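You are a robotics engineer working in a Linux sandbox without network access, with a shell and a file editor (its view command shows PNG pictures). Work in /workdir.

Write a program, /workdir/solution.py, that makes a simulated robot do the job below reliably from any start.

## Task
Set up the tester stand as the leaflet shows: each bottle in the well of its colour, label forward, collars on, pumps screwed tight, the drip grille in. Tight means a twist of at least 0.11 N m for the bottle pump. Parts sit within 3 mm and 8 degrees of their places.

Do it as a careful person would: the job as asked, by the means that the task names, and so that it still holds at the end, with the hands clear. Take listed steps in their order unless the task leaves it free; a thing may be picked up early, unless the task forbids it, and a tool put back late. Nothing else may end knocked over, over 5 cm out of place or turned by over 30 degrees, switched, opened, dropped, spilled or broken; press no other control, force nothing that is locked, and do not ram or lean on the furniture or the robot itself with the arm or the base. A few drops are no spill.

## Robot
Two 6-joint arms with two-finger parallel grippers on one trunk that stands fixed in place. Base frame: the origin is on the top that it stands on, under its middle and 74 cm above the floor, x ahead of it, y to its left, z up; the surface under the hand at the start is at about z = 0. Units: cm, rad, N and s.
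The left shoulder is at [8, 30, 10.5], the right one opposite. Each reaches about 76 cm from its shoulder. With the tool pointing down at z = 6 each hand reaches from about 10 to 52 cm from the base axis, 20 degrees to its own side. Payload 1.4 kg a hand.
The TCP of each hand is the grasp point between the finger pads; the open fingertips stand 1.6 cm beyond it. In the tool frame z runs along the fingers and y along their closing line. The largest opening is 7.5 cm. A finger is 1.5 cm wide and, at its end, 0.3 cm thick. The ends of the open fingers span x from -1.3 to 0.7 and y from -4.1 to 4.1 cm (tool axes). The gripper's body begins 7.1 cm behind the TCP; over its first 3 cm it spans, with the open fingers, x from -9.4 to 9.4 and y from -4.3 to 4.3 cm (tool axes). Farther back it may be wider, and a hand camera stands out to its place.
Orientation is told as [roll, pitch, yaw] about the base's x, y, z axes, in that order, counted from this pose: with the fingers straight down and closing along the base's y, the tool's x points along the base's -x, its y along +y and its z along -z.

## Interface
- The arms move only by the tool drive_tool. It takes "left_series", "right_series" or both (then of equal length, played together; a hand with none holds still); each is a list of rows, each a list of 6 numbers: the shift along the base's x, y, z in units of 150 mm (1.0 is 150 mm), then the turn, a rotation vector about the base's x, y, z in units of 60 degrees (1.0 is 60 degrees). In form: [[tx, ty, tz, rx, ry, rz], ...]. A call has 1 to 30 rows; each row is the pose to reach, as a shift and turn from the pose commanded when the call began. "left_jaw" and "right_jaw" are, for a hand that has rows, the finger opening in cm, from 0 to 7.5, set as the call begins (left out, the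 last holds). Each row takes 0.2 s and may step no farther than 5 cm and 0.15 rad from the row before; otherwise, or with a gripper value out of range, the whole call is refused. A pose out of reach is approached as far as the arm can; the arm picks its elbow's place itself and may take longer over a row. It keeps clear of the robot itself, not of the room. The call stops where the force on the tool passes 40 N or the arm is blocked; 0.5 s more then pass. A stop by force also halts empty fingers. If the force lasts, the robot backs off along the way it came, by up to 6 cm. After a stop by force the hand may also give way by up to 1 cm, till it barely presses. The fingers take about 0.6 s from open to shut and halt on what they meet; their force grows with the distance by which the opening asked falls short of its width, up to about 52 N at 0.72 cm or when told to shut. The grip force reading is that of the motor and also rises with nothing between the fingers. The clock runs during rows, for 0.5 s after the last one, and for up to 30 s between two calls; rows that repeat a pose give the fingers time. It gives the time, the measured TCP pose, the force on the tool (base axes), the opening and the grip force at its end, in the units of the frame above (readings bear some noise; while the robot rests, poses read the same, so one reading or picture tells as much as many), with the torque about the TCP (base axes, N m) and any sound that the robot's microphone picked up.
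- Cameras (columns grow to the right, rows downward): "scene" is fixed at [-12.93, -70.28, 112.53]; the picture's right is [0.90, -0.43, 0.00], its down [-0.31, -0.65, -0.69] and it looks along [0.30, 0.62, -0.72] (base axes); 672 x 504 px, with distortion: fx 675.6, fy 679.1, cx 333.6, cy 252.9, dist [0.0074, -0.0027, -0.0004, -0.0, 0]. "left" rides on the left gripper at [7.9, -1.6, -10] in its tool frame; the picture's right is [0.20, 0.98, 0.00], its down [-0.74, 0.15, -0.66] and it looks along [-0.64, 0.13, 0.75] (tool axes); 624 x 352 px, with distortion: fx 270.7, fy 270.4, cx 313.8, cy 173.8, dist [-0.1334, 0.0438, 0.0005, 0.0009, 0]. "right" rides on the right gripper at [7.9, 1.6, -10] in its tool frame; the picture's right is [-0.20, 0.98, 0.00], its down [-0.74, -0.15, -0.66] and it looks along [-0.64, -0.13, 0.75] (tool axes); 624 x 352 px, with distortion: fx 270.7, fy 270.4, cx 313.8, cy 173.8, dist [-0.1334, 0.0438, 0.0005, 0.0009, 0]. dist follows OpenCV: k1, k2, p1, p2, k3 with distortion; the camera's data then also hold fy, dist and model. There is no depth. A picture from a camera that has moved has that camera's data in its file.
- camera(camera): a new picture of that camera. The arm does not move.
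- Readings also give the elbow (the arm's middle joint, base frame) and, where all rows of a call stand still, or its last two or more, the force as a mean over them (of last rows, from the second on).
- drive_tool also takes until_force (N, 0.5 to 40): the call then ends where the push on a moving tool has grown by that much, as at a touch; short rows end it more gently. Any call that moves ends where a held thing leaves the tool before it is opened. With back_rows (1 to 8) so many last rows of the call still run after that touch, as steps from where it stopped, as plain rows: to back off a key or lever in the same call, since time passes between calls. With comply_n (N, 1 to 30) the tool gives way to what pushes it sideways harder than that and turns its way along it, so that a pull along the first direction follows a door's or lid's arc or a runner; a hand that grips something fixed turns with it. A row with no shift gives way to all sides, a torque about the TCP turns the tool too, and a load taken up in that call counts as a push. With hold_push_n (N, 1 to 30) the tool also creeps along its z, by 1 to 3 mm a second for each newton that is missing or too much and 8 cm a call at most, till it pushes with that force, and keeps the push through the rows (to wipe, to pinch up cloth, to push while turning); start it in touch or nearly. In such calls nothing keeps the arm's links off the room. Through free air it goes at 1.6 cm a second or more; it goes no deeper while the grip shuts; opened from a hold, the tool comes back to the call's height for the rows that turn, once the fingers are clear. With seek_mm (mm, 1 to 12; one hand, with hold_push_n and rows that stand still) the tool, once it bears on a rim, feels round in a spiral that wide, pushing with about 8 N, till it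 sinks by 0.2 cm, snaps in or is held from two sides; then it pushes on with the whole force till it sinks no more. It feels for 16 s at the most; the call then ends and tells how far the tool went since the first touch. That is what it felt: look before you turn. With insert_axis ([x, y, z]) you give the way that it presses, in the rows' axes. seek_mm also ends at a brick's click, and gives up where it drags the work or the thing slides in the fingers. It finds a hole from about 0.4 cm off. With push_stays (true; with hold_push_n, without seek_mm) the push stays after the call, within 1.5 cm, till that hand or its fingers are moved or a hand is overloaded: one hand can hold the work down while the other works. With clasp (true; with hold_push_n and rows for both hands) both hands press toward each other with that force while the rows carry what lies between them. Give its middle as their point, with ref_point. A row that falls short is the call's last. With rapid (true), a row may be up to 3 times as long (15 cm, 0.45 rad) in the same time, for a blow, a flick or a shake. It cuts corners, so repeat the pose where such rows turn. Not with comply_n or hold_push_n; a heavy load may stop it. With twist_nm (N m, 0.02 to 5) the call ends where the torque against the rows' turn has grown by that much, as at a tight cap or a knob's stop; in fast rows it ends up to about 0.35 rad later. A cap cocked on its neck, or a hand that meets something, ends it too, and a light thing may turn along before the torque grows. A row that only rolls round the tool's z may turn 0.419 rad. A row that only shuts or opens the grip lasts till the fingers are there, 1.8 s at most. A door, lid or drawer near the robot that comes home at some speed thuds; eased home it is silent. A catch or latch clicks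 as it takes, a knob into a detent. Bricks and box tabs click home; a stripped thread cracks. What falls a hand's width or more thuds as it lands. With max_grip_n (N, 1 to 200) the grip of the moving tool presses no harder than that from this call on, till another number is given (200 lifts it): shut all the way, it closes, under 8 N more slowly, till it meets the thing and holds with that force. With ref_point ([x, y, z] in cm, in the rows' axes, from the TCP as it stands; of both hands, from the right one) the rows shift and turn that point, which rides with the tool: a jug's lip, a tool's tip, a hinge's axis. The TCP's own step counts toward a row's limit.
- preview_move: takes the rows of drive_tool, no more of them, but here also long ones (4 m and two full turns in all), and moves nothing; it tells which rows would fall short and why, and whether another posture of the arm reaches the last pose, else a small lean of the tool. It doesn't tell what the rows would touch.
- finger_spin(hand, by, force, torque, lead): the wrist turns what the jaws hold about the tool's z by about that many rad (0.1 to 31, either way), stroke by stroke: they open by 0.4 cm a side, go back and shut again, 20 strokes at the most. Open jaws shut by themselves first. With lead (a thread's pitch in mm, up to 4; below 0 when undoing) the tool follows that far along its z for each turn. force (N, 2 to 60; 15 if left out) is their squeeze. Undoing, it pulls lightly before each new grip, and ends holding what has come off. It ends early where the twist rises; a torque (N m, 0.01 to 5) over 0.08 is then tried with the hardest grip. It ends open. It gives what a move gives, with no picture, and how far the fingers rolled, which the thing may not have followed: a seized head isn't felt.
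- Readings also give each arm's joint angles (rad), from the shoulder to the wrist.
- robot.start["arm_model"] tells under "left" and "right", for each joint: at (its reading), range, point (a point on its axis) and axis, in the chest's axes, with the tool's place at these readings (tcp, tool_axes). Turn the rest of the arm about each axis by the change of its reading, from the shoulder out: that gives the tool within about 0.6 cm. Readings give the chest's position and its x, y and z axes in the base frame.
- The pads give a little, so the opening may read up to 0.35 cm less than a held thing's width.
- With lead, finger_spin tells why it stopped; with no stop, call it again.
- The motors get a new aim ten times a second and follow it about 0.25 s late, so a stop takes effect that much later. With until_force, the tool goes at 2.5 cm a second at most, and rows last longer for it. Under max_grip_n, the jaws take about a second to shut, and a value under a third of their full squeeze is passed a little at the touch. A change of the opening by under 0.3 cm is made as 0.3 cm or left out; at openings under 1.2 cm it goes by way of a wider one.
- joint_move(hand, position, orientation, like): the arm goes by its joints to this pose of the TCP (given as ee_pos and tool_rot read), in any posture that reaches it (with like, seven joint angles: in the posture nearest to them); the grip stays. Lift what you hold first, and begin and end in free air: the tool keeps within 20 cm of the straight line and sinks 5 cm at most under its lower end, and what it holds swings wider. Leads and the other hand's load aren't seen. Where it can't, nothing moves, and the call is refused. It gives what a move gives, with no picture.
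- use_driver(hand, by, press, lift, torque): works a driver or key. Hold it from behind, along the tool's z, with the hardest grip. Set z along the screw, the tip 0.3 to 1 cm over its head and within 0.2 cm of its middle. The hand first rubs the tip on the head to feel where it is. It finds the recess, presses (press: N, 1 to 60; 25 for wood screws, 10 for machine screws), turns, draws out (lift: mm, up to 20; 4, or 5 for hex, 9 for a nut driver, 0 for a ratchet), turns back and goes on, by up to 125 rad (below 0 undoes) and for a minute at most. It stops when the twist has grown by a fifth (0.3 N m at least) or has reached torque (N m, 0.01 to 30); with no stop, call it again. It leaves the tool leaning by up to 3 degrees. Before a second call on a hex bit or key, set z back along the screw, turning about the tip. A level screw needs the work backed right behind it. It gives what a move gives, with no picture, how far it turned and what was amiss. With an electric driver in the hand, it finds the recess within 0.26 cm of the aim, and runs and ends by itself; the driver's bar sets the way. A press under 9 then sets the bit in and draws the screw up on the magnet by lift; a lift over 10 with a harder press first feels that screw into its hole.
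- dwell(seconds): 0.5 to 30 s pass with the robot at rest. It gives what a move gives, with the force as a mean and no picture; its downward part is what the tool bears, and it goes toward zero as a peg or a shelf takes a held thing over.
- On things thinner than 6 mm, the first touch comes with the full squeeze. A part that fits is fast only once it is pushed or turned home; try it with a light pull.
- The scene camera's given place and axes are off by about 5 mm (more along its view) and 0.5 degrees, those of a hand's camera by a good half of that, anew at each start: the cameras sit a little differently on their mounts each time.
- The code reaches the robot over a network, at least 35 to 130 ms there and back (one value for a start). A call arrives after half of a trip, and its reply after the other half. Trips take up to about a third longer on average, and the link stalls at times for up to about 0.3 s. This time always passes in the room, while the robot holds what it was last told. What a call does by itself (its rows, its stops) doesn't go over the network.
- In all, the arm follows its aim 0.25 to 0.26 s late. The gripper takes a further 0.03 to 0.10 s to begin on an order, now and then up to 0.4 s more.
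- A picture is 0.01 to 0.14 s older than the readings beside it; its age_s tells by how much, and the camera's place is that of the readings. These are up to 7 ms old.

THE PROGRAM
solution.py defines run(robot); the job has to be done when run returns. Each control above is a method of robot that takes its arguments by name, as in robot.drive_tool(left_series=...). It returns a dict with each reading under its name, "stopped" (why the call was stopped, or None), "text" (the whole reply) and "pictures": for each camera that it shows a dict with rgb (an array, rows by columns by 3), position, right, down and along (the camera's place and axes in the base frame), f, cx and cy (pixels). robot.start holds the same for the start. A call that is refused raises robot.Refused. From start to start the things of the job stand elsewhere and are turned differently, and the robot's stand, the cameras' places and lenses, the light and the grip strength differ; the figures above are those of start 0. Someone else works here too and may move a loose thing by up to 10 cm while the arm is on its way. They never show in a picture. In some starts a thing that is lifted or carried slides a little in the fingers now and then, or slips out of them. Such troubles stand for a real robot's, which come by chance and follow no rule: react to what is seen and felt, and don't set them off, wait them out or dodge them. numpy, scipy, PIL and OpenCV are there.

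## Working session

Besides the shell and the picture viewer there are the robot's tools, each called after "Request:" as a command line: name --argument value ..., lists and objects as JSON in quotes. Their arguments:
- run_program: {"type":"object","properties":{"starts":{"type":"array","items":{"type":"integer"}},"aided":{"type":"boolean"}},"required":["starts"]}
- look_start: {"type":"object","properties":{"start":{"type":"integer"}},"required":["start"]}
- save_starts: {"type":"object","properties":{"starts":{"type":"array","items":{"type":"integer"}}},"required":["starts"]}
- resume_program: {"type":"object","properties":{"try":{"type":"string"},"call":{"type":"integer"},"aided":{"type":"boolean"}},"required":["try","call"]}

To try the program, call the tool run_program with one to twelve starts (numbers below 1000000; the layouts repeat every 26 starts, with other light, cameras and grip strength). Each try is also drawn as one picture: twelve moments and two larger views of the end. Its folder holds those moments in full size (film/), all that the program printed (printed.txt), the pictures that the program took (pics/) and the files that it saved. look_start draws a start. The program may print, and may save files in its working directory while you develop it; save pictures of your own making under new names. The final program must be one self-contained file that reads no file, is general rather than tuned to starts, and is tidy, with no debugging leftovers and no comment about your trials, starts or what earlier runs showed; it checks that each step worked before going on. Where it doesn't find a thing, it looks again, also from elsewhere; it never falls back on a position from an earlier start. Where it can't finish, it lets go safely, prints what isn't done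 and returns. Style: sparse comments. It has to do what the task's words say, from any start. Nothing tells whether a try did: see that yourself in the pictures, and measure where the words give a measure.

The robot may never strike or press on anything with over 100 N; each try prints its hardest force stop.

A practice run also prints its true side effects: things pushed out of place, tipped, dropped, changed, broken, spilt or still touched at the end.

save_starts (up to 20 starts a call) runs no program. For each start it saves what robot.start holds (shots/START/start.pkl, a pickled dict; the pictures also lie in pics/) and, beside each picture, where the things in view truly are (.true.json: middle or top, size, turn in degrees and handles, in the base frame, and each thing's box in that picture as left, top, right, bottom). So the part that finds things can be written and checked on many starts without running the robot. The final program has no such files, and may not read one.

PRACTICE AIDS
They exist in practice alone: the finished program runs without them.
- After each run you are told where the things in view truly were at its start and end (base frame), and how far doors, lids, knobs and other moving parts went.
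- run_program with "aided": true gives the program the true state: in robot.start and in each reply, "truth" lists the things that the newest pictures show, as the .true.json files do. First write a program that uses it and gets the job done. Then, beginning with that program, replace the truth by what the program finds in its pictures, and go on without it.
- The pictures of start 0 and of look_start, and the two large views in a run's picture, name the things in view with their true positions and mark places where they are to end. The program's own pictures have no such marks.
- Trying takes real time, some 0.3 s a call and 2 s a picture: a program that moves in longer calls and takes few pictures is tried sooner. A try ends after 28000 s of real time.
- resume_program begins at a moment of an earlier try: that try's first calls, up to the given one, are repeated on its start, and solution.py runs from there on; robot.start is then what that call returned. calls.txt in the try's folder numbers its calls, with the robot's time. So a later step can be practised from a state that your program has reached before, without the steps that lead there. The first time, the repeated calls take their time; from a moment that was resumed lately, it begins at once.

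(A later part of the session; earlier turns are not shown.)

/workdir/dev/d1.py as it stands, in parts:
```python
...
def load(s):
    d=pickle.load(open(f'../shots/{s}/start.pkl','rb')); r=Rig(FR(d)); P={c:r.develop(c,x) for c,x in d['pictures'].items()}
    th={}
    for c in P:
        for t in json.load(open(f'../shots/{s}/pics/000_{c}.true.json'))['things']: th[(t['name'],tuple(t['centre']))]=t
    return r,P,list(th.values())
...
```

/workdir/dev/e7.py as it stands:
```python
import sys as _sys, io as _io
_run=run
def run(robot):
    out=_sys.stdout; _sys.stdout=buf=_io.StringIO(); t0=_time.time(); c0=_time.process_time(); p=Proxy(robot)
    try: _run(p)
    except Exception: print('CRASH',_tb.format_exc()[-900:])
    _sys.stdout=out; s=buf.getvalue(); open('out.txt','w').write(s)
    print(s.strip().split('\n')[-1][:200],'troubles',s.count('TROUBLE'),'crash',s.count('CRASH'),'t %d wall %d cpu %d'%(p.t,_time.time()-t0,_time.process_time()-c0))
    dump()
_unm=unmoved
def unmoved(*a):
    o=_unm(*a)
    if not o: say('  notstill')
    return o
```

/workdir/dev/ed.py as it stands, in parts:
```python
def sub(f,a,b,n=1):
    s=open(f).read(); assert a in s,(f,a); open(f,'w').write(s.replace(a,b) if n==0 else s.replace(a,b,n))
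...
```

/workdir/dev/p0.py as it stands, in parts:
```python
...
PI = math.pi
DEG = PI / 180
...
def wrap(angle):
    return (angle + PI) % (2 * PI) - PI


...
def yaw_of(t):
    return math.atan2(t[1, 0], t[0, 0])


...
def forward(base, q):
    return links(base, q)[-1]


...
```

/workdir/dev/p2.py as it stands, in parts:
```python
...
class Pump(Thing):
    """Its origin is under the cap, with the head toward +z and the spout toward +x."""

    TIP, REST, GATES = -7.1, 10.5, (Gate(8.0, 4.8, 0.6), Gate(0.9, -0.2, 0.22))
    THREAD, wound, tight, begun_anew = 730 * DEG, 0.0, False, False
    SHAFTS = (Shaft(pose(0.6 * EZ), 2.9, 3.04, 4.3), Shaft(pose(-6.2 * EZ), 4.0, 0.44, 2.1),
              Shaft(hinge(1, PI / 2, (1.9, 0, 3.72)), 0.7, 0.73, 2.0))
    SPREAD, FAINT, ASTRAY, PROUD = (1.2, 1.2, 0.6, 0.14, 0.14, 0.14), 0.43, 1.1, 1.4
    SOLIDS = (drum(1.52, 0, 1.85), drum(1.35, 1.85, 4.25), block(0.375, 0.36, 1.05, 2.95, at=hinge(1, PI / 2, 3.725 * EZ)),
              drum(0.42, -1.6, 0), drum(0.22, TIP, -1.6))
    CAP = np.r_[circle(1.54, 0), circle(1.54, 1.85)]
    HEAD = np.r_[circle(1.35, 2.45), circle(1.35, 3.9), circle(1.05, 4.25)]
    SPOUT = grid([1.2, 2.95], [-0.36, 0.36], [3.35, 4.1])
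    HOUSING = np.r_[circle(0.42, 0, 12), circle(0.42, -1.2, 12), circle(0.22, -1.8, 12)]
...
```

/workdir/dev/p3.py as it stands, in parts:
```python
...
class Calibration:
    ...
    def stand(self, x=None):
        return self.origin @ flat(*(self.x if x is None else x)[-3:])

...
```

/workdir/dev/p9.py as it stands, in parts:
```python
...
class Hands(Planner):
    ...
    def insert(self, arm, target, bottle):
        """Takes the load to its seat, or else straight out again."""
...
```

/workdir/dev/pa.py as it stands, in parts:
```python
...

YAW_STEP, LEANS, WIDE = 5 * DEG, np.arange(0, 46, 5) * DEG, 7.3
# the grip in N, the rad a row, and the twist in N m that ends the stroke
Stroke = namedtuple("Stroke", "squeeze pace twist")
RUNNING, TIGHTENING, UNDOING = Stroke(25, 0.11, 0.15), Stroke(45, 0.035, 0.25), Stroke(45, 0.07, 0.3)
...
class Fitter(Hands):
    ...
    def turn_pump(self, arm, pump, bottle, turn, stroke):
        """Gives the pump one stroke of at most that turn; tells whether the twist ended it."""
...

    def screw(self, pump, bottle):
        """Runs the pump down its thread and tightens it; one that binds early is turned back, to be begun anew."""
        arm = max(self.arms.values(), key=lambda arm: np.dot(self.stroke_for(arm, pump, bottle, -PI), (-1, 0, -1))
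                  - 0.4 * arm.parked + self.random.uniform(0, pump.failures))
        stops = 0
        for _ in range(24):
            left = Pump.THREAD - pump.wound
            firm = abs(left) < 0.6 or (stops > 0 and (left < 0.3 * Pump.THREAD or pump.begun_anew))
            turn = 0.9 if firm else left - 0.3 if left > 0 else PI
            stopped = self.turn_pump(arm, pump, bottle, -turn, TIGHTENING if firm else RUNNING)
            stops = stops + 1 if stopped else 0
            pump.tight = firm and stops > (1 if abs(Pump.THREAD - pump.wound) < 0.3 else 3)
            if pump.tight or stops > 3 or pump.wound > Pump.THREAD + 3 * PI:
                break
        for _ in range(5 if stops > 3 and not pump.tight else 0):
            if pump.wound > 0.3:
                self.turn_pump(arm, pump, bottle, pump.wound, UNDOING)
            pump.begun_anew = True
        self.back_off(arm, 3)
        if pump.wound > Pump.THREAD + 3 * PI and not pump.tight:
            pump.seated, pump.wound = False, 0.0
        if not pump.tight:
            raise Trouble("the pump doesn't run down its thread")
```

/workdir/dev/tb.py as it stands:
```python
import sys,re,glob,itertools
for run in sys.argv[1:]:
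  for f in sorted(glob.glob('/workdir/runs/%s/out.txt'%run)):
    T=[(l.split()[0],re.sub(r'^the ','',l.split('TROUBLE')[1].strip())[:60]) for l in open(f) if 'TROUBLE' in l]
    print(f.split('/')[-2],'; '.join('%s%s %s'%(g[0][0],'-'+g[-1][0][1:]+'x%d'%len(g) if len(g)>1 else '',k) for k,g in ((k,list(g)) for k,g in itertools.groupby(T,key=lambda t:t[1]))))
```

```bash
cd /workdir/dev; sed -n '/^def spout_turn/,/^def /p' p5.py; cat > /tmp/y2.py <<'E'
import sys; sys.path.insert(0,'/workdir/dev')
from lib import *
import re
R=[]
for d in sorted(glob.glob('/workdir/runs/04[345]_*')):
    try: L=pickle.load(open(d+'/log.pkl','rb'))['pics']
    except: continue
    P={l['n']:l for l in L}
    for l in open(d+'/out.txt'):
        m=re.match(r'#(\d+)\s+turn (\w) \S+ \S+ (\w+) wound (\S+) seen (\S+) TRUE (\[.*\]) yaw (\S+)',l)
        if m and int(m[1]) in P:
            p=P[int(m[1])]; c=np.array(eval(m[6])); t=float(m[7]); w=p['pose'][:3,3]-c
            sp=(t-90)*DEG; R.append((wrap((float(m[5])-t)*DEG)/DEG,wrap(sp-math.atan2(w[1],w[0]))/DEG,m[2]=='l'))
R=np.array(R); print(len(R))
for lo in range(-180,180,30):
    k=(R[:,1]>=lo)&(R[:,1]<lo+30)
    if k.any(): print(lo,k.sum(),np.percentile(R[k,0],[0,5,25,50,75,95,100]).round())
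E
python /tmp/y2.py
```

```text
def spout_turn(picture, place, others):
    """By how much the spout points otherwise than thought, going by where it stands out black from the head."""
    edges, turns = Edges(picture, inv(picture.pose) @ place), np.arange(-90, 90) * 2 * DEG
    uv = edges.pixels(carry(hinge(2, turns), grid(np.linspace(1.5, 2.8, 6), [-0.3, 0, 0.3], [3.45, 4.0]))).reshape(-1, 2)
    mask = picture.hidden.copy()
    picture.hide(carry(place, np.r_[Pump.HEAD, Pump.CAP]), 2, mask)
    for other in others:
        picture.hide(carry(other.pose, np.r_[Pump.SPOUT, Pump.HEAD, Pump.CAP]), 3, mask)
    scores = ((sample(picture.mask("black"), uv) - 0.5) * (sample(mask, uv, 1.0) < 0.01)).reshape(len(turns), -1).mean(1)
    near = np.abs(turns) < 0.35
    if scores[near].max() < -0.05 or (scores[near].max() < 0.5 * scores.max() and scores[len(turns) // 2] < -0.1):
        near = np.abs(wrap(turns - turns[scores.argmax()])) < 0.35
    weights = np.maximum(scores - 0.6 * scores[near].max(), 0) * near
    return float(np.angle(weights @ np.exp(1j * turns))) if scores[near].max() > 0.2 or not near[len(turns) // 2] else 0.0
955
-180 279 [-7. -1.  0.  0.  1.  2.  7.]
-150 74 [-11.  -1.   0.   1.   4.   9.  17.]
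-60 65 [-5. -2.  0.  1.  2.  2.  3.]
-30 157 [-16.  -3.  -1.   1.   2.   3.   7.]
0 102 [-22.  -3.  -1.   0.   1.   4.   6.]
30 20 [-3. -2. -1. -1. -1.  1.  3.]
90 1 [-2. -2. -2. -2. -2. -2. -2.]
120 105 [-14.  -5.  -2.  -1.   1.   2.   5.]
150 152 [-24.  -4.  -1.   0.   1.   2.   5.]
```

```bash
cd /workdir/dev; cat > /tmp/e.py <<'E'
from ed import *
sub('p2.py','''    THREAD, wound, tight, begun_anew = 730 * DEG, 0.0, False, False
''','''    # the turn from where the thread takes till it is tight, and from where an undone pump rests till it takes again
    THREAD, SLACK = 730 * DEG, 15 * DEG
    wound, aimings, tight, begun_anew = 0.0, 0, False, False
''')
sub('pa.py','''    def screw(self, pump, bottle):
''','''    def aim_spout(self, arm, pump, bottle):
        """Undoes the pump and turns it back on the neck, till the thread's length will leave the spout forward."""
        start, caught = yaw_of(self.stand.pose) - PI / 2 + Pump.THREAD + Pump.SLACK, True
        while pump.aimings < AIMINGS:
            pump.aimings += 1
            least = pump.wound + Pump.SLACK - AIM
            turn = (start - yaw_of(pump.pose) - least) % (2 * PI) + least
            if caught:
                # a thread that has only just taken doesn't let go
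                self.turn_pump(arm, pump, bottle, -0.6, RUNNING)
                caught = pump.wound < 0.3
            elif turn < AIM:
                pump.aimings = AIMINGS
            else:
                caught = self.turn_pump(arm, pump, bottle, turn - 0.15 * (turn > 0.5), RUNNING)
                if pump.wound < 0:
                    pump.wound = 0.0 if caught else -Pump.SLACK

    def screw(self, pump, bottle):
''')
sub('pa.py','''        stops = 0
        for _ in range(24):''','''        self.aim_spout(arm, pump, bottle)
        stops = 0
        for _ in range(24):''')
sub('pa.py','pump.seated, pump.wound = False, 0.0','pump.seated, pump.wound, pump.aimings = False, 0.0, 0')
sub('pa.py','''YAW_STEP, LEANS, WIDE = 5 * DEG, np.arange(0, 46, 5) * DEG, 7.3
''','''YAW_STEP, LEANS, WIDE = 5 * DEG, np.arange(0, 46, 5) * DEG, 7.3
AIM, AIMINGS = 3.5 * DEG, 16
''')
E
PYTHONPATH=.:$PYTHONPATH python /tmp/e.py; awk 'length>124' p?.py; ./mk.sh dv.py e7.py; timeout 500 python smoke.py 39 22 | tail -1 | cut -c1-100
```

```text
[ 43.607 -16.566   0.   ] -46.932988172651186 [63.964  5.624  0.406] [('blue bottle', np.False_), ('
enough
```

Request:
run_program --starts '[3037,3038,3039,3040,3041,3042,3043,3044,3046,3047,3048,3049]' --aided true

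```text
start 3037: the program ran to its end; ended at 1599 s after 1053 calls; force stops 0; side effects: none; picture: runs/049_start3037/film.png
truly, at the start (base frame, cm): blue tester bottle middle [34.0, 19.4, 5.7], turned -35.0 degrees; tester collar middle [25.5, -25.9, 0.5], turned -37.0 degrees; orange tester bottle middle [45.9, -6.5, 5.7], turned -145.0 degrees; tester collar middle [47.5, 15.0, 0.5], turned -114.0 degrees; green tester bottle middle [46.4, 2.8, 5.7], turned -132.0 degrees; tester collar middle [8.6, -9.9, 0.5], turned 86.0 degrees; pink tester bottle middle [43.5, 22.3, 5.7], turned -161.0 degrees; tester collar middle [40.9, -29.0, 0.5], turned -64.0 degrees; drip grille middle [24.5, 28.5, 0.7], turned -93.0 degrees; bottle pump middle [42.8, 2.8, 2.3], turned -22.0 degrees; bottle pump middle [48.2, -34.0, 1.5], turned -39.0 degrees; bottle pump middle [26.1, -27.2, 4.0], turned -171.0 degrees; bottle pump middle [20.9, -20.8, 1.5], turned -149.0 degrees; leaflet middle [64.0, -11.6, 13.3], turned -87.0 degrees; sealed cotton pads carton middle [68.0, 47.0, 4.5], turned -89.0 degrees
truly, at the end (base frame, cm): blue tester bottle middle [36.5, 5.3, 6.5], turned -92.0 degrees; tester collar middle [36.5, -2.8, 10.3], turned -41.0 degrees; orange tester bottle middle [36.5, -2.9, 6.5], turned -92.0 degrees; tester collar middle [36.4, 5.3, 10.3], turned -163.0 degrees; green tester bottle middle [36.5, -11.1, 6.5], turned -92.0 degrees; tester collar middle [36.4, -19.2, 10.3], turned -51.0 degrees; pink tester bottle middle [36.5, -19.3, 6.5], turned -92.0 degrees; tester collar middle [36.5, -11.1, 10.3], turned 160.0 degrees; drip grille middle [30.3, -7.0, 3.3], turned -90.0 degrees; bottle pump middle [35.8, -11.1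, 9.3], turned -90.0 degrees; bottle pump middle [35.8, -19.2, 9.3], turned -101.0 degrees; bottle pump middle [35.8, 5.4, 9.3], turned -99.0 degrees; bottle pump middle [35.8, -2.7, 9.3], turned -101.0 degrees
The tester stand is set up. troubles 2 crash 0 t 1598 wall 2315 cpu 156

start 3038: the program ran to its end; ended at 1712 s after 1051 calls; force stops 0; side effects: none; picture: runs/049_start3038/film.png
truly, at the start (base frame, cm): blue tester bottle middle [40.0, 21.9, 5.7], turned -71.0 degrees; tester collar middle [17.0, -35.6, 0.5], turned -126.0 degrees; orange tester bottle middle [36.6, 10.4, 5.7], turned -62.0 degrees; tester collar middle [22.1, -8.6, 0.5], turned -46.0 degrees; green tester bottle middle [50.9, 0.1, 5.7], turned 112.0 degrees; tester collar middle [21.8, -19.1, 0.5], turned -44.0 degrees; pink tester bottle middle [40.9, -1.5, 5.7], turned 175.0 degrees; tester collar middle [49.8, -25.5, 0.5], turned -53.0 degrees; drip grille middle [21.4, 10.6, 0.7], turned 88.0 degrees; bottle pump middle [54.1, -14.0, 1.3], turned -20.0 degrees; bottle pump middle [50.6, -17.9, 1.7], turned -45.0 degrees; bottle pump middle [53.2, -28.9, 1.6], turned -46.0 degrees; leaflet middle [65.8, -18.4, 13.3], turned -92.0 degrees; sealed cotton pads carton middle [68.0, 32.0, 4.5], turned -89.0 degrees; sealed tint gloves carton middle [68.0, 60.0, 4.5], turned -82.0 degrees; small mirror middle [45.5, 72.8, 4.7], turned -110.0 degrees
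truly, at the end (base frame, cm): blue tester bottle middle [36.5, -9.7, 6.5], turned -92.0 degrees; tester collar middle [36.4, -17.9, 10.3], turned -129.0 degrees; orange tester bottle middle [36.5, -17.9, 6.5], turned -92.0 degrees; tester collar middle [36.5, -34.2, 10.3], turned -83.0 degrees; green tester bottle middle [36.5, -26.1, 6.5], turned -92.0 degrees; tester collar middle [36.5, -26.1, 10.3], turned -28.0 degrees; pink tester bottle middle [36.5, -34.3, 6.5], turned -92.0 degrees; tester collar middle [36.5, -9.7, 10.3], turned -56.0 degrees; drip grille middle [30.2, -22.0, 3.3], turned 90.0 degrees; bottle pump middle [35.8, -17.9, 9.3], turned -88.0 degrees; bottle pump middle [35.8, -34.3, 9.3], turned -92.0 degrees; bottle pump middle [35.8, -26.1, 9.3], turned -91.0 degrees; bottle pump middle [35.8, -9.7, 9.3], turned -92.0 degrees
The tester stand is set up. troubles 8 crash 0 t 1711 wall 2351 cpu 194

start 3039: the program ran to its end; ended at 1424 s after 899 calls; force stops 0; side effects: none; picture: runs/049_start3039/film.png
truly, at the start (base frame, cm): blue tester bottle middle [14.0, 18.7, 5.7], turned 23.0 degrees; tester collar middle [46.7, 16.8, 0.5], turned -89.0 degrees; orange tester bottle middle [33.7, 27.7, 5.7], turned 42.0 degrees; tester collar middle [49.9, -11.6, 0.5], turned -120.0 degrees; green tester bottle middle [44.8, 29.3, 5.7], turned -70.0 degrees; tester collar middle [40.3, -20.1, 0.5], turned 78.0 degrees; pink tester bottle middle [40.2, 45.7, 5.7], turned -112.0 degrees; tester collar middle [49.7, 1.9, 0.5], turned 148.0 degrees; drip grille middle [24.4, 31.3, 0.7], turned -95.0 degrees; bottle pump middle [22.0, 2.8, 1.5], turned 169.0 degrees; bottle pump middle [14.8, -12.7, 1.5],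 turned 42.0 degrees; bottle pump middle [18.6, -23.8, 1.5], turned 125.0 degrees; bottle pump middle [43.8, -9.2, 2.2], turned -7.0 degrees; leaflet middle [66.0, -0.7, 13.3], turned -92.0 degrees; sealed cotton pads carton middle [68.0, 57.0, 4.5], turned -89.0 degrees
truly, at the end (base frame, cm): blue tester bottle middle [36.5, 15.3, 6.5], turned -92.0 degrees; tester collar middle [36.4, 7.1, 10.3], turned -125.0 degrees; orange tester bottle middle [36.5, 7.1, 6.5], turned -92.0 degrees; tester collar middle [36.5, -9.3, 10.3], turned -72.0 degrees; green tester bottle middle [36.5, -1.1, 6.5], turned -92.0 degrees; tester collar middle [36.5, -1.1, 10.3], turned -45.0 degrees; pink tester bottle middle [36.5, -9.3, 6.5], turned -92.0 degrees; tester collar middle [36.6, 15.3, 10.3], turned 132.0 degrees; drip grille middle [30.3, 2.9, 3.3], turned 90.0 degrees; bottle pump middle [35.8, 7.2, 9.3], turned -98.0 degrees; bottle pump middle [35.8, 15.3, 9.3], turned -92.0 degrees; bottle pump middle [35.8, -9.3, 9.3], turned -92.0 degrees; bottle pump middle [35.8, -1.1, 9.3], turned -89.0 degrees
The tester stand is set up. troubles 3 crash 0 t 1423 wall 2081 cpu 140

start 3040: the program ran to its end; ended at 1299 s after 799 calls; force stops 0; side effects: none; picture: runs/049_start3040/film.png
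truly, at the start (base frame, cm): blue tester bottle middle [35.8, 73.6, 5.7], turned -96.0 degrees; orange tester bottle middle [43.6, 69.4, 5.7], turned -5.0 degrees; tester collar middle [22.5, 24.7, 0.5], turned -49.0 degrees; green tester bottle middle [25.4, 52.0, 5.7], turned 178.0 degrees; tester collar middle [45.7, 34.3, 0.5], turned -70.0 degrees; pink tester bottle middle [42.9, 52.3, 5.7], turned 132.0 degrees; tester collar middle [40.8, 1.8, 0.5], turned 162.0 degrees; drip grille middle [10.1, 51.7, 0.7], turned 101.0 degrees; bottle pump middle [44.9, 7.2, 1.7], turned 132.0 degrees; bottle pump middle [44.3, -4.8, 1.5], turned 91.0 degrees; bottle pump middle [37.8, -21.5, 1.5], turned -85.0 degrees; leaflet middle [66.4, 14.3, 13.3], turned -90.0 degrees
truly, at the end (base frame, cm): blue tester bottle middle [36.5, 35.3, 6.5], turned -92.0 degrees; tester collar middle [36.6, 10.7, 10.3], turned -98.0 degrees; orange tester bottle middle [36.5, 27.1, 6.5], turned -92.0 degrees; tester collar middle [36.6, 27.1, 10.3], turned -61.0 degrees; green tester bottle middle [36.5, 18.9, 6.5], turned -92.0 degrees; tester collar middle [36.5, 35.3, 10.3], turned -132.0 degrees; pink tester bottle middle [36.5, 10.7, 6.5], turned -92.0 degrees; tester collar middle [36.5, 18.9, 10.3], turned -83.0 degrees; drip grille middle [30.2, 23.0, 3.3], turned -90.0 degrees; bottle pump middle [35.8, 35.3, 9.3], turned -93.0 degrees; bottle pump middle [35.8, 10.9, 9.3], turned -103.0 degrees; bottle pump middle [35.8, 18.9, 9.3], turned -94.0 degrees; bottle pump middle [35.8, 27.1, 9.3], turned -93.0 degrees; detangler middle [17.5, -70.5, 4.0], turned -80.0 degrees; gift tray middle [31.5, -75.0, 1.8], turned -90.0 degrees; bath foam middle [9.5, -75.5, 4.0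], turned -85.0 degrees
The tester stand is set up. troubles 1 crash 0 t 1298 wall 1939 cpu 118

start 3041: the program ran to its end; ended at 1525 s after 896 calls; force stops 0; side effects: none; picture: runs/049_start3041/film.png
truly, at the start (base frame, cm): blue tester bottle middle [38.1, 55.3, 5.7], turned -176.0 degrees; tester collar middle [21.1, 26.1, 0.5], turned 59.0 degrees; orange tester bottle middle [54.9, 50.4, 5.7], turned 167.0 degrees; tester collar middle [47.3, 36.2, 0.5], turned 162.0 degrees; green tester bottle middle [37.2, 62.3, 5.7], turned 148.0 degrees; tester collar middle [18.5, -5.0, 0.5], turned -103.0 degrees; pink tester bottle middle [48.1, 18.1, 5.7], turned 157.0 degrees; tester collar middle [20.8, 16.6, 0.5], turned -60.0 degrees; drip grille middle [11.6, 54.5, 0.7], turned 66.0 degrees; bottle pump middle [38.7, -1.4, 2.2], turned 31.0 degrees; bottle pump middle [21.9, 14.7, 1.5], turned 18.0 degrees; bottle pump middle [24.3, 7.8, 1.5], turned 38.0 degrees; bottle pump middle [27.1, -22.6, 1.5], turned -147.0 degrees; leaflet middle [63.9, 17.8, 13.3], turned -93.0 degrees
truly, at the end (base frame, cm): blue tester bottle middle [36.5, 35.3, 6.5], turned -92.0 degrees; tester collar middle [36.6, 35.3, 10.3], turned 13.0 degrees; orange tester bottle middle [36.5, 27.1, 6.5], turned -92.0 degrees; tester collar middle [36.5, 10.7, 10.3], turned 26.0 degrees; green tester bottle middle [36.5, 18.9, 6.5], turned -92.0 degrees; tester collar middle [36.5, 27.2, 10.3], turned -16.0 degrees; pink tester bottle middle [36.5, 10.7, 6.5], turned -92.0 degrees; tester collar middle [36.4, 19.0, 10.3], turned 16.0 degrees; drip grille middle [30.2, 23.1, 3.3], turned 90.0 degrees; bottle pump middle [35.8, 35.4, 9.3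], turned -93.0 degrees; bottle pump middle [35.8, 27.2, 9.3], turned -94.0 degrees; bottle pump middle [35.8, 18.9, 9.3], turned -92.0 degrees; bottle pump middle [35.8, 10.7, 9.3], turned -93.0 degrees; detangler middle [17.5, -70.5, 4.0], turned -80.0 degrees; gift tray middle [31.5, -75.0, 1.8], turned -90.0 degrees; bath foam middle [9.5, -75.5, 4.0], turned -85.0 degrees
The tester stand is set up. troubles 19 crash 0 t 1525 wall 2236 cpu 271

start 3042: the program ran to its end; ended at 1371 s after 896 calls; force stops 0; side effects: none; picture: runs/049_start3042/film.png
truly, at the start (base frame, cm): blue tester bottle middle [31.9, 49.2, 5.7], turned -8.0 degrees; tester collar middle [45.2, 25.1, 0.5], turned 11.0 degrees; orange tester bottle middle [25.4, 53.0, 5.7], turned -94.0 degrees; tester collar middle [46.0, 32.1, 0.5], turned 158.0 degrees; green tester bottle middle [10.7, 65.5, 5.7], turned 29.0 degrees; tester collar middle [14.0, -8.3, 0.5], turned -33.0 degrees; pink tester bottle middle [5.7, 54.3, 5.7], turned 173.0 degrees; tester collar middle [16.8, 14.9, 0.5], turned -101.0 degrees; drip grille middle [21.0, 33.1, 0.7], turned -101.0 degrees; bottle pump middle [47.2, 2.2, 1.5], turned -116.0 degrees; bottle pump middle [41.1, 27.7, 3.8], turned -64.0 degrees; bottle pump middle [17.3, 3.7, 1.5], turned -88.0 degrees; bottle pump middle [28.6, 1.4, 1.5], turned -119.0 degrees; leaflet middle [64.8, 18.8, 13.3], turned -91.0 degrees
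truly, at the end (base frame, cm): blue tester bottle middle [36.5, 35.3, 6.5], turned -92.0 degrees; tester collar middle [36.5, 19.0, 10.3], turned 173.0 degrees; orange tester bottle middle [36.5, 27.1, 6.5], turned -92.0 degrees; tester collar middle [36.6, 35.3, 10.3], turned 98.0 degrees; green tester bottle middle [36.5, 18.9, 6.5], turned -92.0 degrees; tester collar middle [36.5, 10.8, 10.3], turned -27.0 degrees; pink tester bottle middle [36.5, 10.7, 6.5], turned -92.0 degrees; tester collar middle [36.5, 27.0, 10.3], turned -75.0 degrees; drip grille middle [30.2, 22.9, 3.3], turned -90.0 degrees; bottle pump middle [35.8, 27.1, 9.3], turned -92.0 degrees; bottle pump middle [35.8, 18.9, 9.3], turned -92.0 degrees; bottle pump middle [35.8, 35.4, 9.3], turned -95.0 degrees; bottle pump middle [35.8, 10.7, 9.3], turned -94.0 degrees; detangler middle [17.5, -70.5, 4.0], turned -80.0 degrees; gift tray middle [31.5, -75.0, 1.8], turned -90.0 degrees; bath foam middle [9.5, -75.5, 4.0], turned -85.0 degrees
The tester stand is set up. troubles 1 crash 0 t 1370 wall 2095 cpu 111

start 3043: the program ran to its end; ended at 1297 s after 801 calls; force stops 0; side effects: none; picture: runs/049_start3043/film.png
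truly, at the start (base frame, cm): blue tester bottle middle [28.5, 55.7, 5.7], turned -55.0 degrees; tester collar middle [17.5, 29.9, 0.5], turned 56.0 degrees; orange tester bottle middle [15.4, 58.4, 5.7], turned 70.0 degrees; tester collar middle [38.6, 2.5, 0.5], turned -13.0 degrees; green tester bottle middle [43.6, 53.3, 5.7], turned -60.0 degrees; tester collar middle [44.3, 0.3, 0.5], turned 14.0 degrees; pink tester bottle middle [39.3, 61.8, 5.7], turned 78.0 degrees; tester collar middle [17.7, 20.2, 0.5], turned -47.0 degrees; drip grille middle [33.7, 45.9, 0.7], turned -5.0 degrees; bottle pump middle [47.1, 17.9, 1.5], turned -29.0 degrees; bottle pump middle [44.8, 2.0, 1.5], turned 76.0 degrees; bottle pump middle [16.8, 15.4, 1.5], turned 92.0 degrees; bottle pump middle [18.1, -4.2, 1.5], turned 177.0 degrees; leaflet middle [65.4, 13.1, 13.3], turned -90.0 degrees
truly, at the end (base frame, cm): blue tester bottle middle [36.5, 35.3, 6.5], turned -89.0 degrees; tester collar middle [36.5, 18.9, 10.3], turned -139.0 degrees; orange tester bottle middle [36.5, 27.1, 6.5], turned -92.0 degrees; tester collar middle [36.6, 27.1, 10.3], turned -3.0 degrees; green tester bottle middle [36.5, 18.9, 6.5], turned -92.0 degrees; tester collar middle [36.5, 35.3, 10.3], turned 4.0 degrees; pink tester bottle middle [36.5, 10.7, 6.5], turned -92.0 degrees; tester collar middle [36.5, 10.7, 10.3], turned -34.0 degrees; drip grille middle [30.1, 23.0, 3.3], turned -90.0 degrees; bottle pump middle [35.8, 27.2, 9.3], turned -96.0 degrees; bottle pump middle [35.7, 35.3, 9.3], turned -91.0 degrees; bottle pump middle [35.8, 10.6, 9.3], turned -85.0 degrees; bottle pump middle [35.8, 18.8, 9.3], turned -84.0 degrees; detangler middle [17.5, -70.5, 4.0], turned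 -80.0 degrees; gift tray middle [31.5, -75.0, 1.8], turned -90.0 degrees; bath foam middle [9.5, -75.5, 4.0], turned -85.0 degrees
The tester stand is set up. troubles 6 crash 0 t 1297 wall 1982 cpu 159

start 3044: the program ran to its end; ended at 1373 s after 879 calls; force stops 0; side effects: none; picture: runs/049_start3044/film.png
truly, at the start (base frame, cm): blue tester bottle middle [54.1, 6.3, 5.7], turned -66.0 degrees; tester collar middle [46.3, -28.8, 0.5], turned -115.0 degrees; orange tester bottle middle [25.7, -2.9, 5.7], turned -154.0 degrees; tester collar middle [39.9, -4.0, 0.5], turned 51.0 degrees; green tester bottle middle [19.7, 19.9, 5.7], turned -43.0 degrees; tester collar middle [46.1, -37.3, 0.5], turned 111.0 degrees; pink tester bottle middle [46.5, 12.7, 5.7], turned 84.0 degrees; tester collar middle [18.5, -26.6, 0.5], turned 46.0 degrees; drip grille middle [20.9, 8.0, 0.7], turned -5.0 degrees; bottle pump middle [14.9, -45.2, 1.5], turned -5.0 degrees; bottle pump middle [45.0, -56.4, 1.5], turned 108.0 degrees; bottle pump middle [36.4, -68.5, 1.5], turned 87.0 degrees; bottle pump middle [28.2, -45.1, 1.5], turned -112.0 degrees; leaflet middle [66.0, -32.1, 13.3], turned -90.0 degrees; sealed cotton pads carton middle [68.0, 27.0, 4.5], turned -89.0 degrees; sealed tint gloves carton middle [68.0, 55.0, 4.5], turned -82.0 degrees
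truly, at the end (base frame, cm): blue tester bottle middle [36.5, -14.7, 6.5], turned -92.0 degrees; tester collar middle [36.5, -14.7, 10.3], turned -31.0 degrees; orange tester bottle middle [36.5, -22.9, 6.5], turned -92.0 degrees; tester collar middle [36.5, -22.8, 10.3], turned 3.0 degrees; green tester bottle middle [36.5, -31.1, 6.5], turned -92.0 degrees; tester collar middle [36.5, -31.1, 10.3], turned 168.0 degrees; pink tester bottle middle [36.5, -39.3, 6.5], turned -92.0 degrees; tester collar middle [36.5, -39.3, 10.3], turned -180.0 degrees; drip grille middle [30.3, -27.1, 3.3], turned -90.0 degrees; bottle pump middle [35.8, -39.3, 9.3], turned -86.0 degrees; bottle pump middle [35.8, -14.7, 9.3], turned -91.0 degrees; bottle pump middle [35.8, -31.1, 9.3], turned -91.0 degrees; bottle pump middle [35.8, -22.9, 9.3], turned -90.0 degrees; small mirror middle [45.5, 67.8, 4.7], turned -110.0 degrees; grooved post middle [47.0, 78.0, 5.2], turned -98.0 degrees
The tester stand is set up. troubles 2 crash 0 t 1372 wall 2092 cpu 127

start 3046: the program ran to its end; ended at 1186 s after 747 calls; force stops 0; side effects: none; picture: runs/049_start3046/film.png
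truly, at the start (base frame, cm): blue tester bottle middle [41.4, 3.0, 5.7], turned -67.0 degrees; tester collar middle [43.7, -6.6, 0.5], turned -39.0 degrees; orange tester bottle middle [32.9, 16.9, 5.7], turned -69.0 degrees; tester collar middle [24.5, -9.8, 0.5], turned 146.0 degrees; green tester bottle middle [42.1, 14.8, 5.7], turned 31.0 degrees; tester collar middle [16.1, -17.1, 0.5], turned 4.0 degrees; pink tester bottle middle [46.1, -14.1, 5.7], turned 100.0 degrees; tester collar middle [42.9, -66.2, 0.5], turned 141.0 degrees; drip grille middle [15.1, 5.0, 0.7], turned -105.0 degrees; bottle pump middle [18.9, -56.5, 1.5], turned -106.0 degrees; bottle pump middle [20.4, -63.9, 1.5], turned 147.0 degrees; bottle pump middle [18.5, -38.4, 1.5], turned -46.0 degrees; bottle pump middle [20.5, -48.8, 1.5], turned -103.0 degrees; leaflet middle [64.2, -35.6, 13.3], turned -90.0 degrees; sealed cotton pads carton middle [68.0, 27.0, 4.5], turned -89.0 degrees; sealed tint gloves carton middle [68.0, 55.0, 4.5], turned -82.0 degrees
truly, at the end (base frame, cm): blue tester bottle middle [36.5, -14.7, 6.5], turned -92.0 degrees; tester collar middle [36.5, -23.0, 10.3], turned -54.0 degrees; orange tester bottle middle [36.5, -22.9, 6.5], turned -92.0 degrees; tester collar middle [36.6, -14.6, 10.3], turned -94.0 degrees; green tester bottle middle [36.5, -31.1, 6.5], turned -92.0 degrees; tester collar middle [36.5, -31.1, 10.3], turned -12.0 degrees; pink tester bottle middle [36.5, -39.3, 6.5], turned -92.0 degrees; tester collar middle [36.5, -39.3, 10.3], turned 165.0 degrees; drip grille middle [30.2, -26.9, 3.3], turned -90.0 degrees; bottle pump middle [35.8, -14.6, 9.3], turned -93.0 degrees; bottle pump middle [35.8, -31.1, 9.3], turned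 -91.0 degrees; bottle pump middle [35.8, -39.3, 9.3], turned -87.0 degrees; bottle pump middle [35.8, -23.0, 9.3], turned -81.0 degrees; leaflet middle [64.2, -35.6, 13.3], turned -90.0 degrees
The tester stand is set up. troubles 1 crash 0 t 1185 wall 1751 cpu 103

start 3047: the program ran to its end; ended at 1286 s after 819 calls; force stops 0; side effects: none; picture: runs/049_start3047/film.png
truly, at the start (base frame, cm): blue tester bottle middle [53.8, 48.6, 5.7], turned 70.0 degrees; tester collar middle [22.7, 7.7, 0.5], turned -66.0 degrees; orange tester bottle middle [49.0, 38.0, 5.7], turned 66.0 degrees; tester collar middle [16.4, 13.4, 0.5], turned 84.0 degrees; green tester bottle middle [33.1, 37.5, 5.7], turned 111.0 degrees; tester collar middle [48.5, -1.4, 0.5], turned -86.0 degrees; pink tester bottle middle [47.9, 8.9, 5.7], turned 145.0 degrees; tester collar middle [12.2, 3.3, 0.5], turned 73.0 degrees; drip grille middle [16.2, 47.1, 0.7], turned -98.0 degrees; bottle pump middle [36.1, -2.5, 4.3], turned 23.0 degrees; bottle pump middle [19.2, -16.5, 1.5], turned 97.0 degrees; bottle pump middle [49.1, 30.0, 1.6], turned 4.0 degrees; bottle pump middle [16.5, -8.4, 1.5], turned -123.0 degrees; leaflet middle [64.8, 1.3, 13.3], turned -86.0 degrees
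truly, at the end (base frame, cm): blue tester bottle middle [36.5, 25.3, 6.5], turned -92.0 degrees; tester collar middle [36.6, 8.9, 10.3], turned -54.0 degrees; orange tester bottle middle [36.5, 17.1, 6.5], turned -92.0 degrees; tester collar middle [36.5, 17.0, 10.3], turned 114.0 degrees; green tester bottle middle [36.5, 8.9, 6.5], turned -92.0 degrees; tester collar middle [36.5, 0.7, 10.3], turned -42.0 degrees; pink tester bottle middle [36.5, 0.7, 6.5], turned -92.0 degrees; tester collar middle [36.5, 25.3, 10.3], turned 145.0 degrees; drip grille middle [30.2, 13.1, 3.3], turned 90.0 degrees; bottle pump middle [35.8, 0.7, 9.3], turned -94.0 degrees; bottle pump middle [35.8, 25.4, 9.3], turned -94.0 degrees; bottle pump middle [35.8, 8.9, 9.3], turned -88.0 degrees; bottle pump middle [35.8, 17.1, 9.3], turned -92.0 degrees; detangler middle [17.5, -80.5, 4.0], turned -80.0 degrees; gift tray middle [31.5, -85.0, 1.8], turned -90.0 degrees; bath foam middle [9.5, -85.5, 4.0], turned -85.0 degrees
The tester stand is set up. troubles 2 crash 0 t 1286 wall 1973 cpu 140

start 3048: the program ran to its end; ended at 1327 s after 860 calls; force stops 0; side effects: none; picture: runs/049_start3048/film.png
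truly, at the start (base frame, cm): blue tester bottle middle [64.7, 15.7, 5.7], turned -126.0 degrees; tester collar middle [24.4, 40.0, 0.5], turned 91.0 degrees; orange tester bottle middle [62.8, 43.2, 5.7], turned 72.0 degrees; tester collar middle [15.3, 24.4, 0.5], turned -2.0 degrees; green tester bottle middle [66.9, 36.3, 5.7], turned 6.0 degrees; tester collar middle [38.2, -1.2, 0.5], turned 159.0 degrees; pink tester bottle middle [30.9, 33.6, 5.7], turned -124.0 degrees; tester collar middle [8.7, 11.9, 0.5], turned -22.0 degrees; drip grille middle [53.3, 50.3, 0.7], turned -155.0 degrees; bottle pump middle [41.6, 3.8, 1.5], turned 105.0 degrees; bottle pump middle [53.9, 7.5, 1.6], turned -29.0 degrees; bottle pump middle [28.6, 14.6, 1.5], turned -81.0 degrees; bottle pump middle [13.4, 12.1, 1.5], turned 103.0 degrees; leaflet middle [55.9, -12.8, 13.3], turned -127.0 degrees
truly, at the end (base frame, cm): blue tester bottle middle [50.8, 20.4, 6.5], turned -137.0 degrees; tester collar middle [39.2, 8.7, 10.3], turned 164.0 degrees; orange tester bottle middle [45.0, 14.6, 6.5], turned -137.0 degrees; tester collar middle [45.0, 14.6, 10.3], turned -126.0 degrees; green tester bottle middle [39.2, 8.7, 6.5], turned -137.0 degrees; tester collar middle [50.7, 20.4, 10.3], turned 39.0 degrees; pink tester bottle middle [33.4, 3.0, 6.5], turned -137.0 degrees; tester collar middle [33.4, 3.0, 10.3], turned -11.0 degrees; drip grille middle [37.6, 16.2, 3.3], turned -135.0 degrees; bottle pump middle [38.6, 9.3, 9.3], turned -135.0 degrees; bottle pump middle [32.9, 3.5, 9.3], turned -136.0 degrees; bottle pump middle [44.5, 15.1, 9.3], turned -141.0 degrees; bottle pump middle [50.3, 20.9, 9.3], turned -137.0 degrees; gift tray middle [-30.8, -54.1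, 1.8], turned -135.0 degrees
The tester stand is set up. troubles 2 crash 0 t 1326 wall 1952 cpu 123

start 3049: the program ran to its end; ended at 1482 s after 922 calls; force stops 0; side effects: none; picture: runs/049_start3049/film.png
truly, at the start (base frame, cm): blue tester bottle middle [69.5, 35.6, 5.7], turned -48.0 degrees; tester collar middle [58.7, 30.9, 0.5], turned -105.0 degrees; orange tester bottle middle [33.0, 19.9, 5.7], turned 104.0 degrees; tester collar middle [14.0, 17.6, 0.5], turned -125.0 degrees; green tester bottle middle [61.9, 18.3, 5.7], turned -58.0 degrees; tester collar middle [56.2, 9.1, 0.5], turned -34.0 degrees; pink tester bottle middle [66.7, 28.1, 5.7], turned -168.0 degrees; drip grille middle [43.2, 43.7, 0.7], turned 74.0 degrees; bottle pump middle [35.9, -9.3, 1.5], turned -29.0 degrees; bottle pump middle [26.4, 11.9, 1.5], turned -79.0 degrees; bottle pump middle [24.5, 4.0, 1.5], turned -7.0 degrees; bottle pump middle [33.4, -4.1, 1.2], turned -51.0 degrees; leaflet middle [57.5, -11.1, 13.3], turned -135.0 degrees
truly, at the end (base frame, cm): blue tester bottle middle [50.8, 20.4, 6.5], turned -137.0 degrees; tester collar middle [44.9, 14.6, 10.3], turned -78.0 degrees; orange tester bottle middle [45.0, 14.6, 6.5], turned -137.0 degrees; tester collar middle [39.2, 8.7, 10.3], turned 50.0 degrees; green tester bottle middle [39.2, 8.8, 6.5], turned -137.0 degrees; tester collar middle [33.4, 2.9, 10.3], turned -88.0 degrees; pink tester bottle middle [33.4, 3.0, 6.5], turned -137.0 degrees; tester collar middle [50.8, 20.4, 10.3], turned -135.0 degrees; drip grille middle [37.7, 16.1, 3.3], turned 45.0 degrees; bottle pump middle [50.3, 20.9, 9.3], turned -134.0 degrees; bottle pump middle [44.5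, 15.1, 9.3], turned -140.0 degrees; bottle pump middle [33.0, 3.6, 9.3], turned -148.0 degrees; bottle pump middle [38.7, 9.3, 9.3], turned -138.0 degrees; gift tray middle [-30.8, -54.1, 1.8], turned -135.0 degrees
The tester stand is set up. troubles 4 crash 0 t 1481 wall 2205 cpu 188
```

```bash
cd /workdir/dev; cat > /tmp/y3.py <<'E'
import re,glob,sys,numpy as np
allr=[]
for d in sorted(glob.glob('/workdir/runs/%s'%sys.argv[1])):
    rows=[]; front={'3048':-135,'3049':-135}.get(d[-4:],-90)
    if int(d.split('start')[1])%26 in (3,): front=-45
    if int(d.split('start')[1])%26 in (6,7): front=-135
    w=lambda a:int((a+180)%360-180)
    def flush():
        if rows:
            k=max([i for i,r in enumerate(rows) if r[0]>0],default=0)
            allr.append((w(rows[-1][5]-front),w(rows[k][5]-front-25),w(rows[k][4]-rows[k][5]),w(rows[k][5]-rows[-1][5]-720),len(rows),d[-4:],rows[0][6],rows[:k+2]+rows[-3:],front))
    for l in open(d+'/out.txt'):
        if 'SEAT pump True' in l: flush(); rows=[]
        m=re.match(r'#(\d+)\s+turn (\w) (\S+) \S+ (\w+) wound (\S+) seen (\S+) TRUE (\[.*\]) yaw (\S+)',l)
        if m: rows.append((int(m[3]),m[4][0],int(m[5]),eval(m[7])[2],int(m[6]),int(float(m[8])),int(m[1])))
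    flush()
a=np.array([r[:5] for r in allr])
for i,n in enumerate(('final','start err','seen err','total-720','strokes')): print(n,sorted(a[:,i].tolist()))
for r in allr:
    if abs(r[0])>6 or r[4]>16: print(r[:7],' | '.join('%d%s w%d z%.1f s%d t%d'%(*x[:4],(x[4]-r[8]+180)%360-180,(x[5]-r[8]+180)%360-180) for x in r[7]))
E
python /tmp/y3.py '049_*'; python tb.py '049_*' | cut -c1-230; grep -n 'turn\|SEAT pump' ../runs/049_start3043/out.txt | grep '3[45]\.[0-9], 9\.[0-9]\]' | cut -c1-120
```

```text
final [-13, -13, -11, -11, -9, -8, -6, -6, -5, -5, -4, -4, -4, -4, -4, -3, -3, -3, -3, -3, -3, -3, -2, -2, -2, -2, -2, -2, -2, -2, -2, -1, -1, -1, -1, -1, 0, 0, 0, 1, 1, 2, 2, 3, 4, 5, 6, 9]
start err [-16, -15, -13, -11, -10, -8, -4, -4, -3, -3, -2, -2, -2, -2, -2, -2, -2, -2, -2, -2, -2, -1, -1, -1, -1, -1, -1, -1, -1, -1, 0, 0, 0, 0, 0, 1, 1, 1, 1, 1, 1, 2, 4, 5, 6, 6, 8, 9]
seen err [-9, -7, -6, -5, -3, -3, -2, -2, -2, -2, -2, -2, -2, -2, -1, -1, -1, -1, 0, 0, 0, 0, 0, 1, 1, 1, 1, 1, 1, 1, 1, 1, 2, 2, 2, 2, 2, 2, 2, 2, 3, 4, 6, 8, 9, 10, 13, 15]
total-720 [16, 17, 20, 23, 23, 23, 24, 25, 25, 25, 25, 25, 25, 25, 25, 25, 26, 26, 26, 26, 26, 26, 26, 26, 26, 27, 27, 27, 27, 27, 27, 27, 27, 27, 27, 27, 27, 27, 27, 28, 28, 28, 28, 28, 28, 29, 29, 37]
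strokes [9, 9, 10, 10, 10, 10, 10, 10, 10, 10, 10, 10, 10, 11, 11, 11, 11, 11, 11, 11, 11, 11, 11, 11, 12, 12, 12, 12, 12, 12, 12, 12, 12, 13, 13, 13, 13, 13, 13, 13, 13, 13, 14, 14, 14, 15, 18, 26]
(-9, -10, 8, 24, 14, '3037', 393) -34F w25 z9.9 s-101 t-101 | 117F w-63 z9.9 s-14 t-18 | 30F w-43 z9.9 s14 t7 | 10F w-24 z9.9 s23 t15 | -728F w43 z9.9 s-35 t-42 | -98F w713 z9.3 s15 t16 | -52T w737 z9.3 s-9 t-9 | -52T w738 z9.3 s-9 t-9
(-11, -11, 10, 25, 13, '3037', 532) -34F w27 z9.9 s-129 t-129 | 146F w-75 z9.9 s-28 t-29 | 44F w-59 z9.9 s15 t5 | 9F w-24 z9.9 s24 t14 | -728F w63 z9.9 s-54 t-63 | -89F w715 z9.3 s14 t15 | -52T w740 z9.3 s-12 t-10 | -52T w739 z9.3 s-10 t-11
(-11, -8, 6, 28, 11, '3037', 976) -34F w26 z9.9 s-150 t-150 | 166F w-90 z9.9 s-34 t-42 | 50F w-63 z9.9 s14 t7 | 11F w-24 z9.9 s23 t17 | -728F w102 z9.8 s-94 t-104 | -60F w712 z9.3 s17 t18 | -52T w739 z9.3 s-11 t-9 | -52T w740 z9.3 s-12 t-11
(-8, -16, 15, 17, 18, '3039', 495) -34F w27 z9.9 s-120 t-121 | 136F w-81 z9.9 s-12 t-33 | 28T w-22 z9.9 s-5 t-30 | -34F w19 z9.9 s-24 t-30 | 40T w15 z9.9 s-20 t-32 | -34F w48 z9.9 s-53 t-66 | 69F w1 z9.9 s-7 t-27 | 23F w-21 z9.9 s15 t-4 | 9F w-23 z9.9 s24 t9 | -728F w45 z9.9 s-36 t-39 | -101F w712 z9.3 s16 t16 | -52T w735 z9.3 s-7 t-7 | -52T w735 z9.3 s-7 t-8
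(-13, -1, 0, 37, 10, '3040', 295) -34F w31 z9.9 s-138 t-138 | 155F w-125 z9.9 s19 t17 | 7F w-21 z9.9 s24 t24 | -728F w143 z9.8 s-133 t-136 | -85F w716 z9.3 s14 t13 | -52T w741 z9.3 s-11 t-12 | -52T w742 z9.3 s-12 t-13
(-4, -13, 9, 16, 26, '3042', 317) -34F w24 z9.9 s-101 t-103 | 118F w-67 z9.9 s-10 t-21 | 27F w-40 z9.9 s15 t18 | 10T w-21 z9.9 s21 t23 | -34F w33 z9.9 s-12 t-11 | 389F w-85 z9.9 s106 t108 | 271T w-25 z9.9 s116 t108 | -34F w34 z9.9 s82 t74 | 295F w-14 z9.9 s130 t124 | 246F w-134 z9.9 s-110 t-110 | 127T w-28 z9.9 s-97 t-108 | -34F w33 z9.9 s-130 t-148 | 147F w-70 z9.9 s-27 t-49 | 44F w-57 z9.9 s15 t8 | 11T w-22 z9.9 s21 t12 | -34F w34 z9.9 s-12 t-21 | -101F w712 z9.3 s29 t29 | -52T w744 z9.3 s-3 t-3 | -52T w745 z9.3 s-3 t-4
(9, 9, -7, 25, 10, '3046', 554) -34F w32 z9.9 s-97 t-92 | 113F w-80 z9.9 s16 t20 | 9F w-26 z9.9 s27 t34 | -728F w156 z9.8 s-144 t-140 | -31F w713 z9.3 s18 t19 | -52T w723 z9.3 s9 t10 | -52T w723 z9.3 s9 t9
(-13, -15, 13, 23, 14, '3049', 542) -34F w33 z9.9 s-18 t-19 | 394F w-18 z9.9 s33 t26 | 343F w-154 z9.9 s172 t163 | 204F w-154 z9.9 s-49 t-63 | 65F w-78 z9.9 s14 t2 | 11F w-24 z9.9 s23 t10 | -728F w121 z9.8 s-114 t-129 | -148F w703 z9.3 s25 t23 | -52T w736 z9.3 s-8 t-12 | -52T w741 z9.3 s-13 t-13
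049_start3037 #186 pink bottle has slid in the fingers; #772 pump doesn't go in
049_start3038 #76 grille is not in its seat; #78 grille is not seen where it was; #493-636x2 pump can't be taken as planned; #664 no pump can be taken; #695 right arm was stopped in row 9 (right hand): the held thing ; #704-869x2 
049_start3039 #86 green bottle is not seen where it was; #620 left arm can't reach so far; #743 no pump can be taken
049_start3040 #624 pump is not seen where it was
049_start3041 #355 pump is not seen where it was; #464 no pump can be taken; #754 pump is not seen where it was; #762 left hand doesn't get to the pump; #771 fingers closed to 0.0 cm on the pump; #775 no pump can be taken; #784-78
049_start3042 #223 collar can't be taken as planned
049_start3043 #126 orange bottle has slid in the fingers; #194 no collar can be taken; #196 collar is not seen where it was; #574 pump is not in its seat; #695 pump can't be taken as planned; #702 left hand doesn't get to the pump
049_start3044 #290 right arm was stopped in row 5 (right hand): the held thing ; #724 no pump can be taken
049_start3046 #43 grille is not seen where it was
049_start3047 #148 no bottle can be taken; #428 pump is not seen where it was
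049_start3048 #177 left hand doesn't get to the green bottle; #633 left arm can't reach so far
049_start3049 #245 no collar can be taken; #296 fingers closed to 0.0 cm on the collar; #302-307x2 collar can't be taken as planned
152:#619   turn l -34 0.15 False wound 31 seen 86 TRUE [37.2, 35.2, 9.9] yaw 86.0 tilt 0
153:#626   turn l 201 0.15 False wound -111 seen -132 TRUE [36.0, 35.8, 9.9] yaw -131.0 tilt 0
154:#633   turn l 59 0.15 False wound -75 seen -72 TRUE [35.9, 35.1, 9.9] yaw -74.0 tilt 0
155:#640   turn l 7 0.15 False wound -22 seen -65 TRUE [35.9, 35.1, 9.9] yaw -67.0 tilt 0
156:#647   turn l -728 0.15 False wound 134 seen 145 TRUE [36.9, 35.9, 9.8] yaw 144.0 tilt 0
157:#654   turn l -578 0.15 False wound 313 seen -33 TRUE [36.2, 34.7, 9.7] yaw -30.0 tilt 0
158:#662   turn l -400 0.15 False wound 497 seen 143 TRUE [37.0, 35.9, 9.5] yaw 141.0 tilt 0
159:#670   turn l -216 0.15 False wound 680 seen -40 TRUE [36.1, 34.7, 9.4] yaw -38.0 tilt 0
160:#677   turn l -33 0.15 False wound 709 seen -70 TRUE [35.8, 35.0, 9.3] yaw -70.0 tilt 0
161:#683   turn l -52 0.25 True wound 731 seen -91 TRUE [35.8, 35.3, 9.3] yaw -92.0 tilt 0
162:#689   turn l -52 0.25 True wound 732 seen -92 TRUE [35.8, 35.4, 9.3] yaw -93.0 tilt 0
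```

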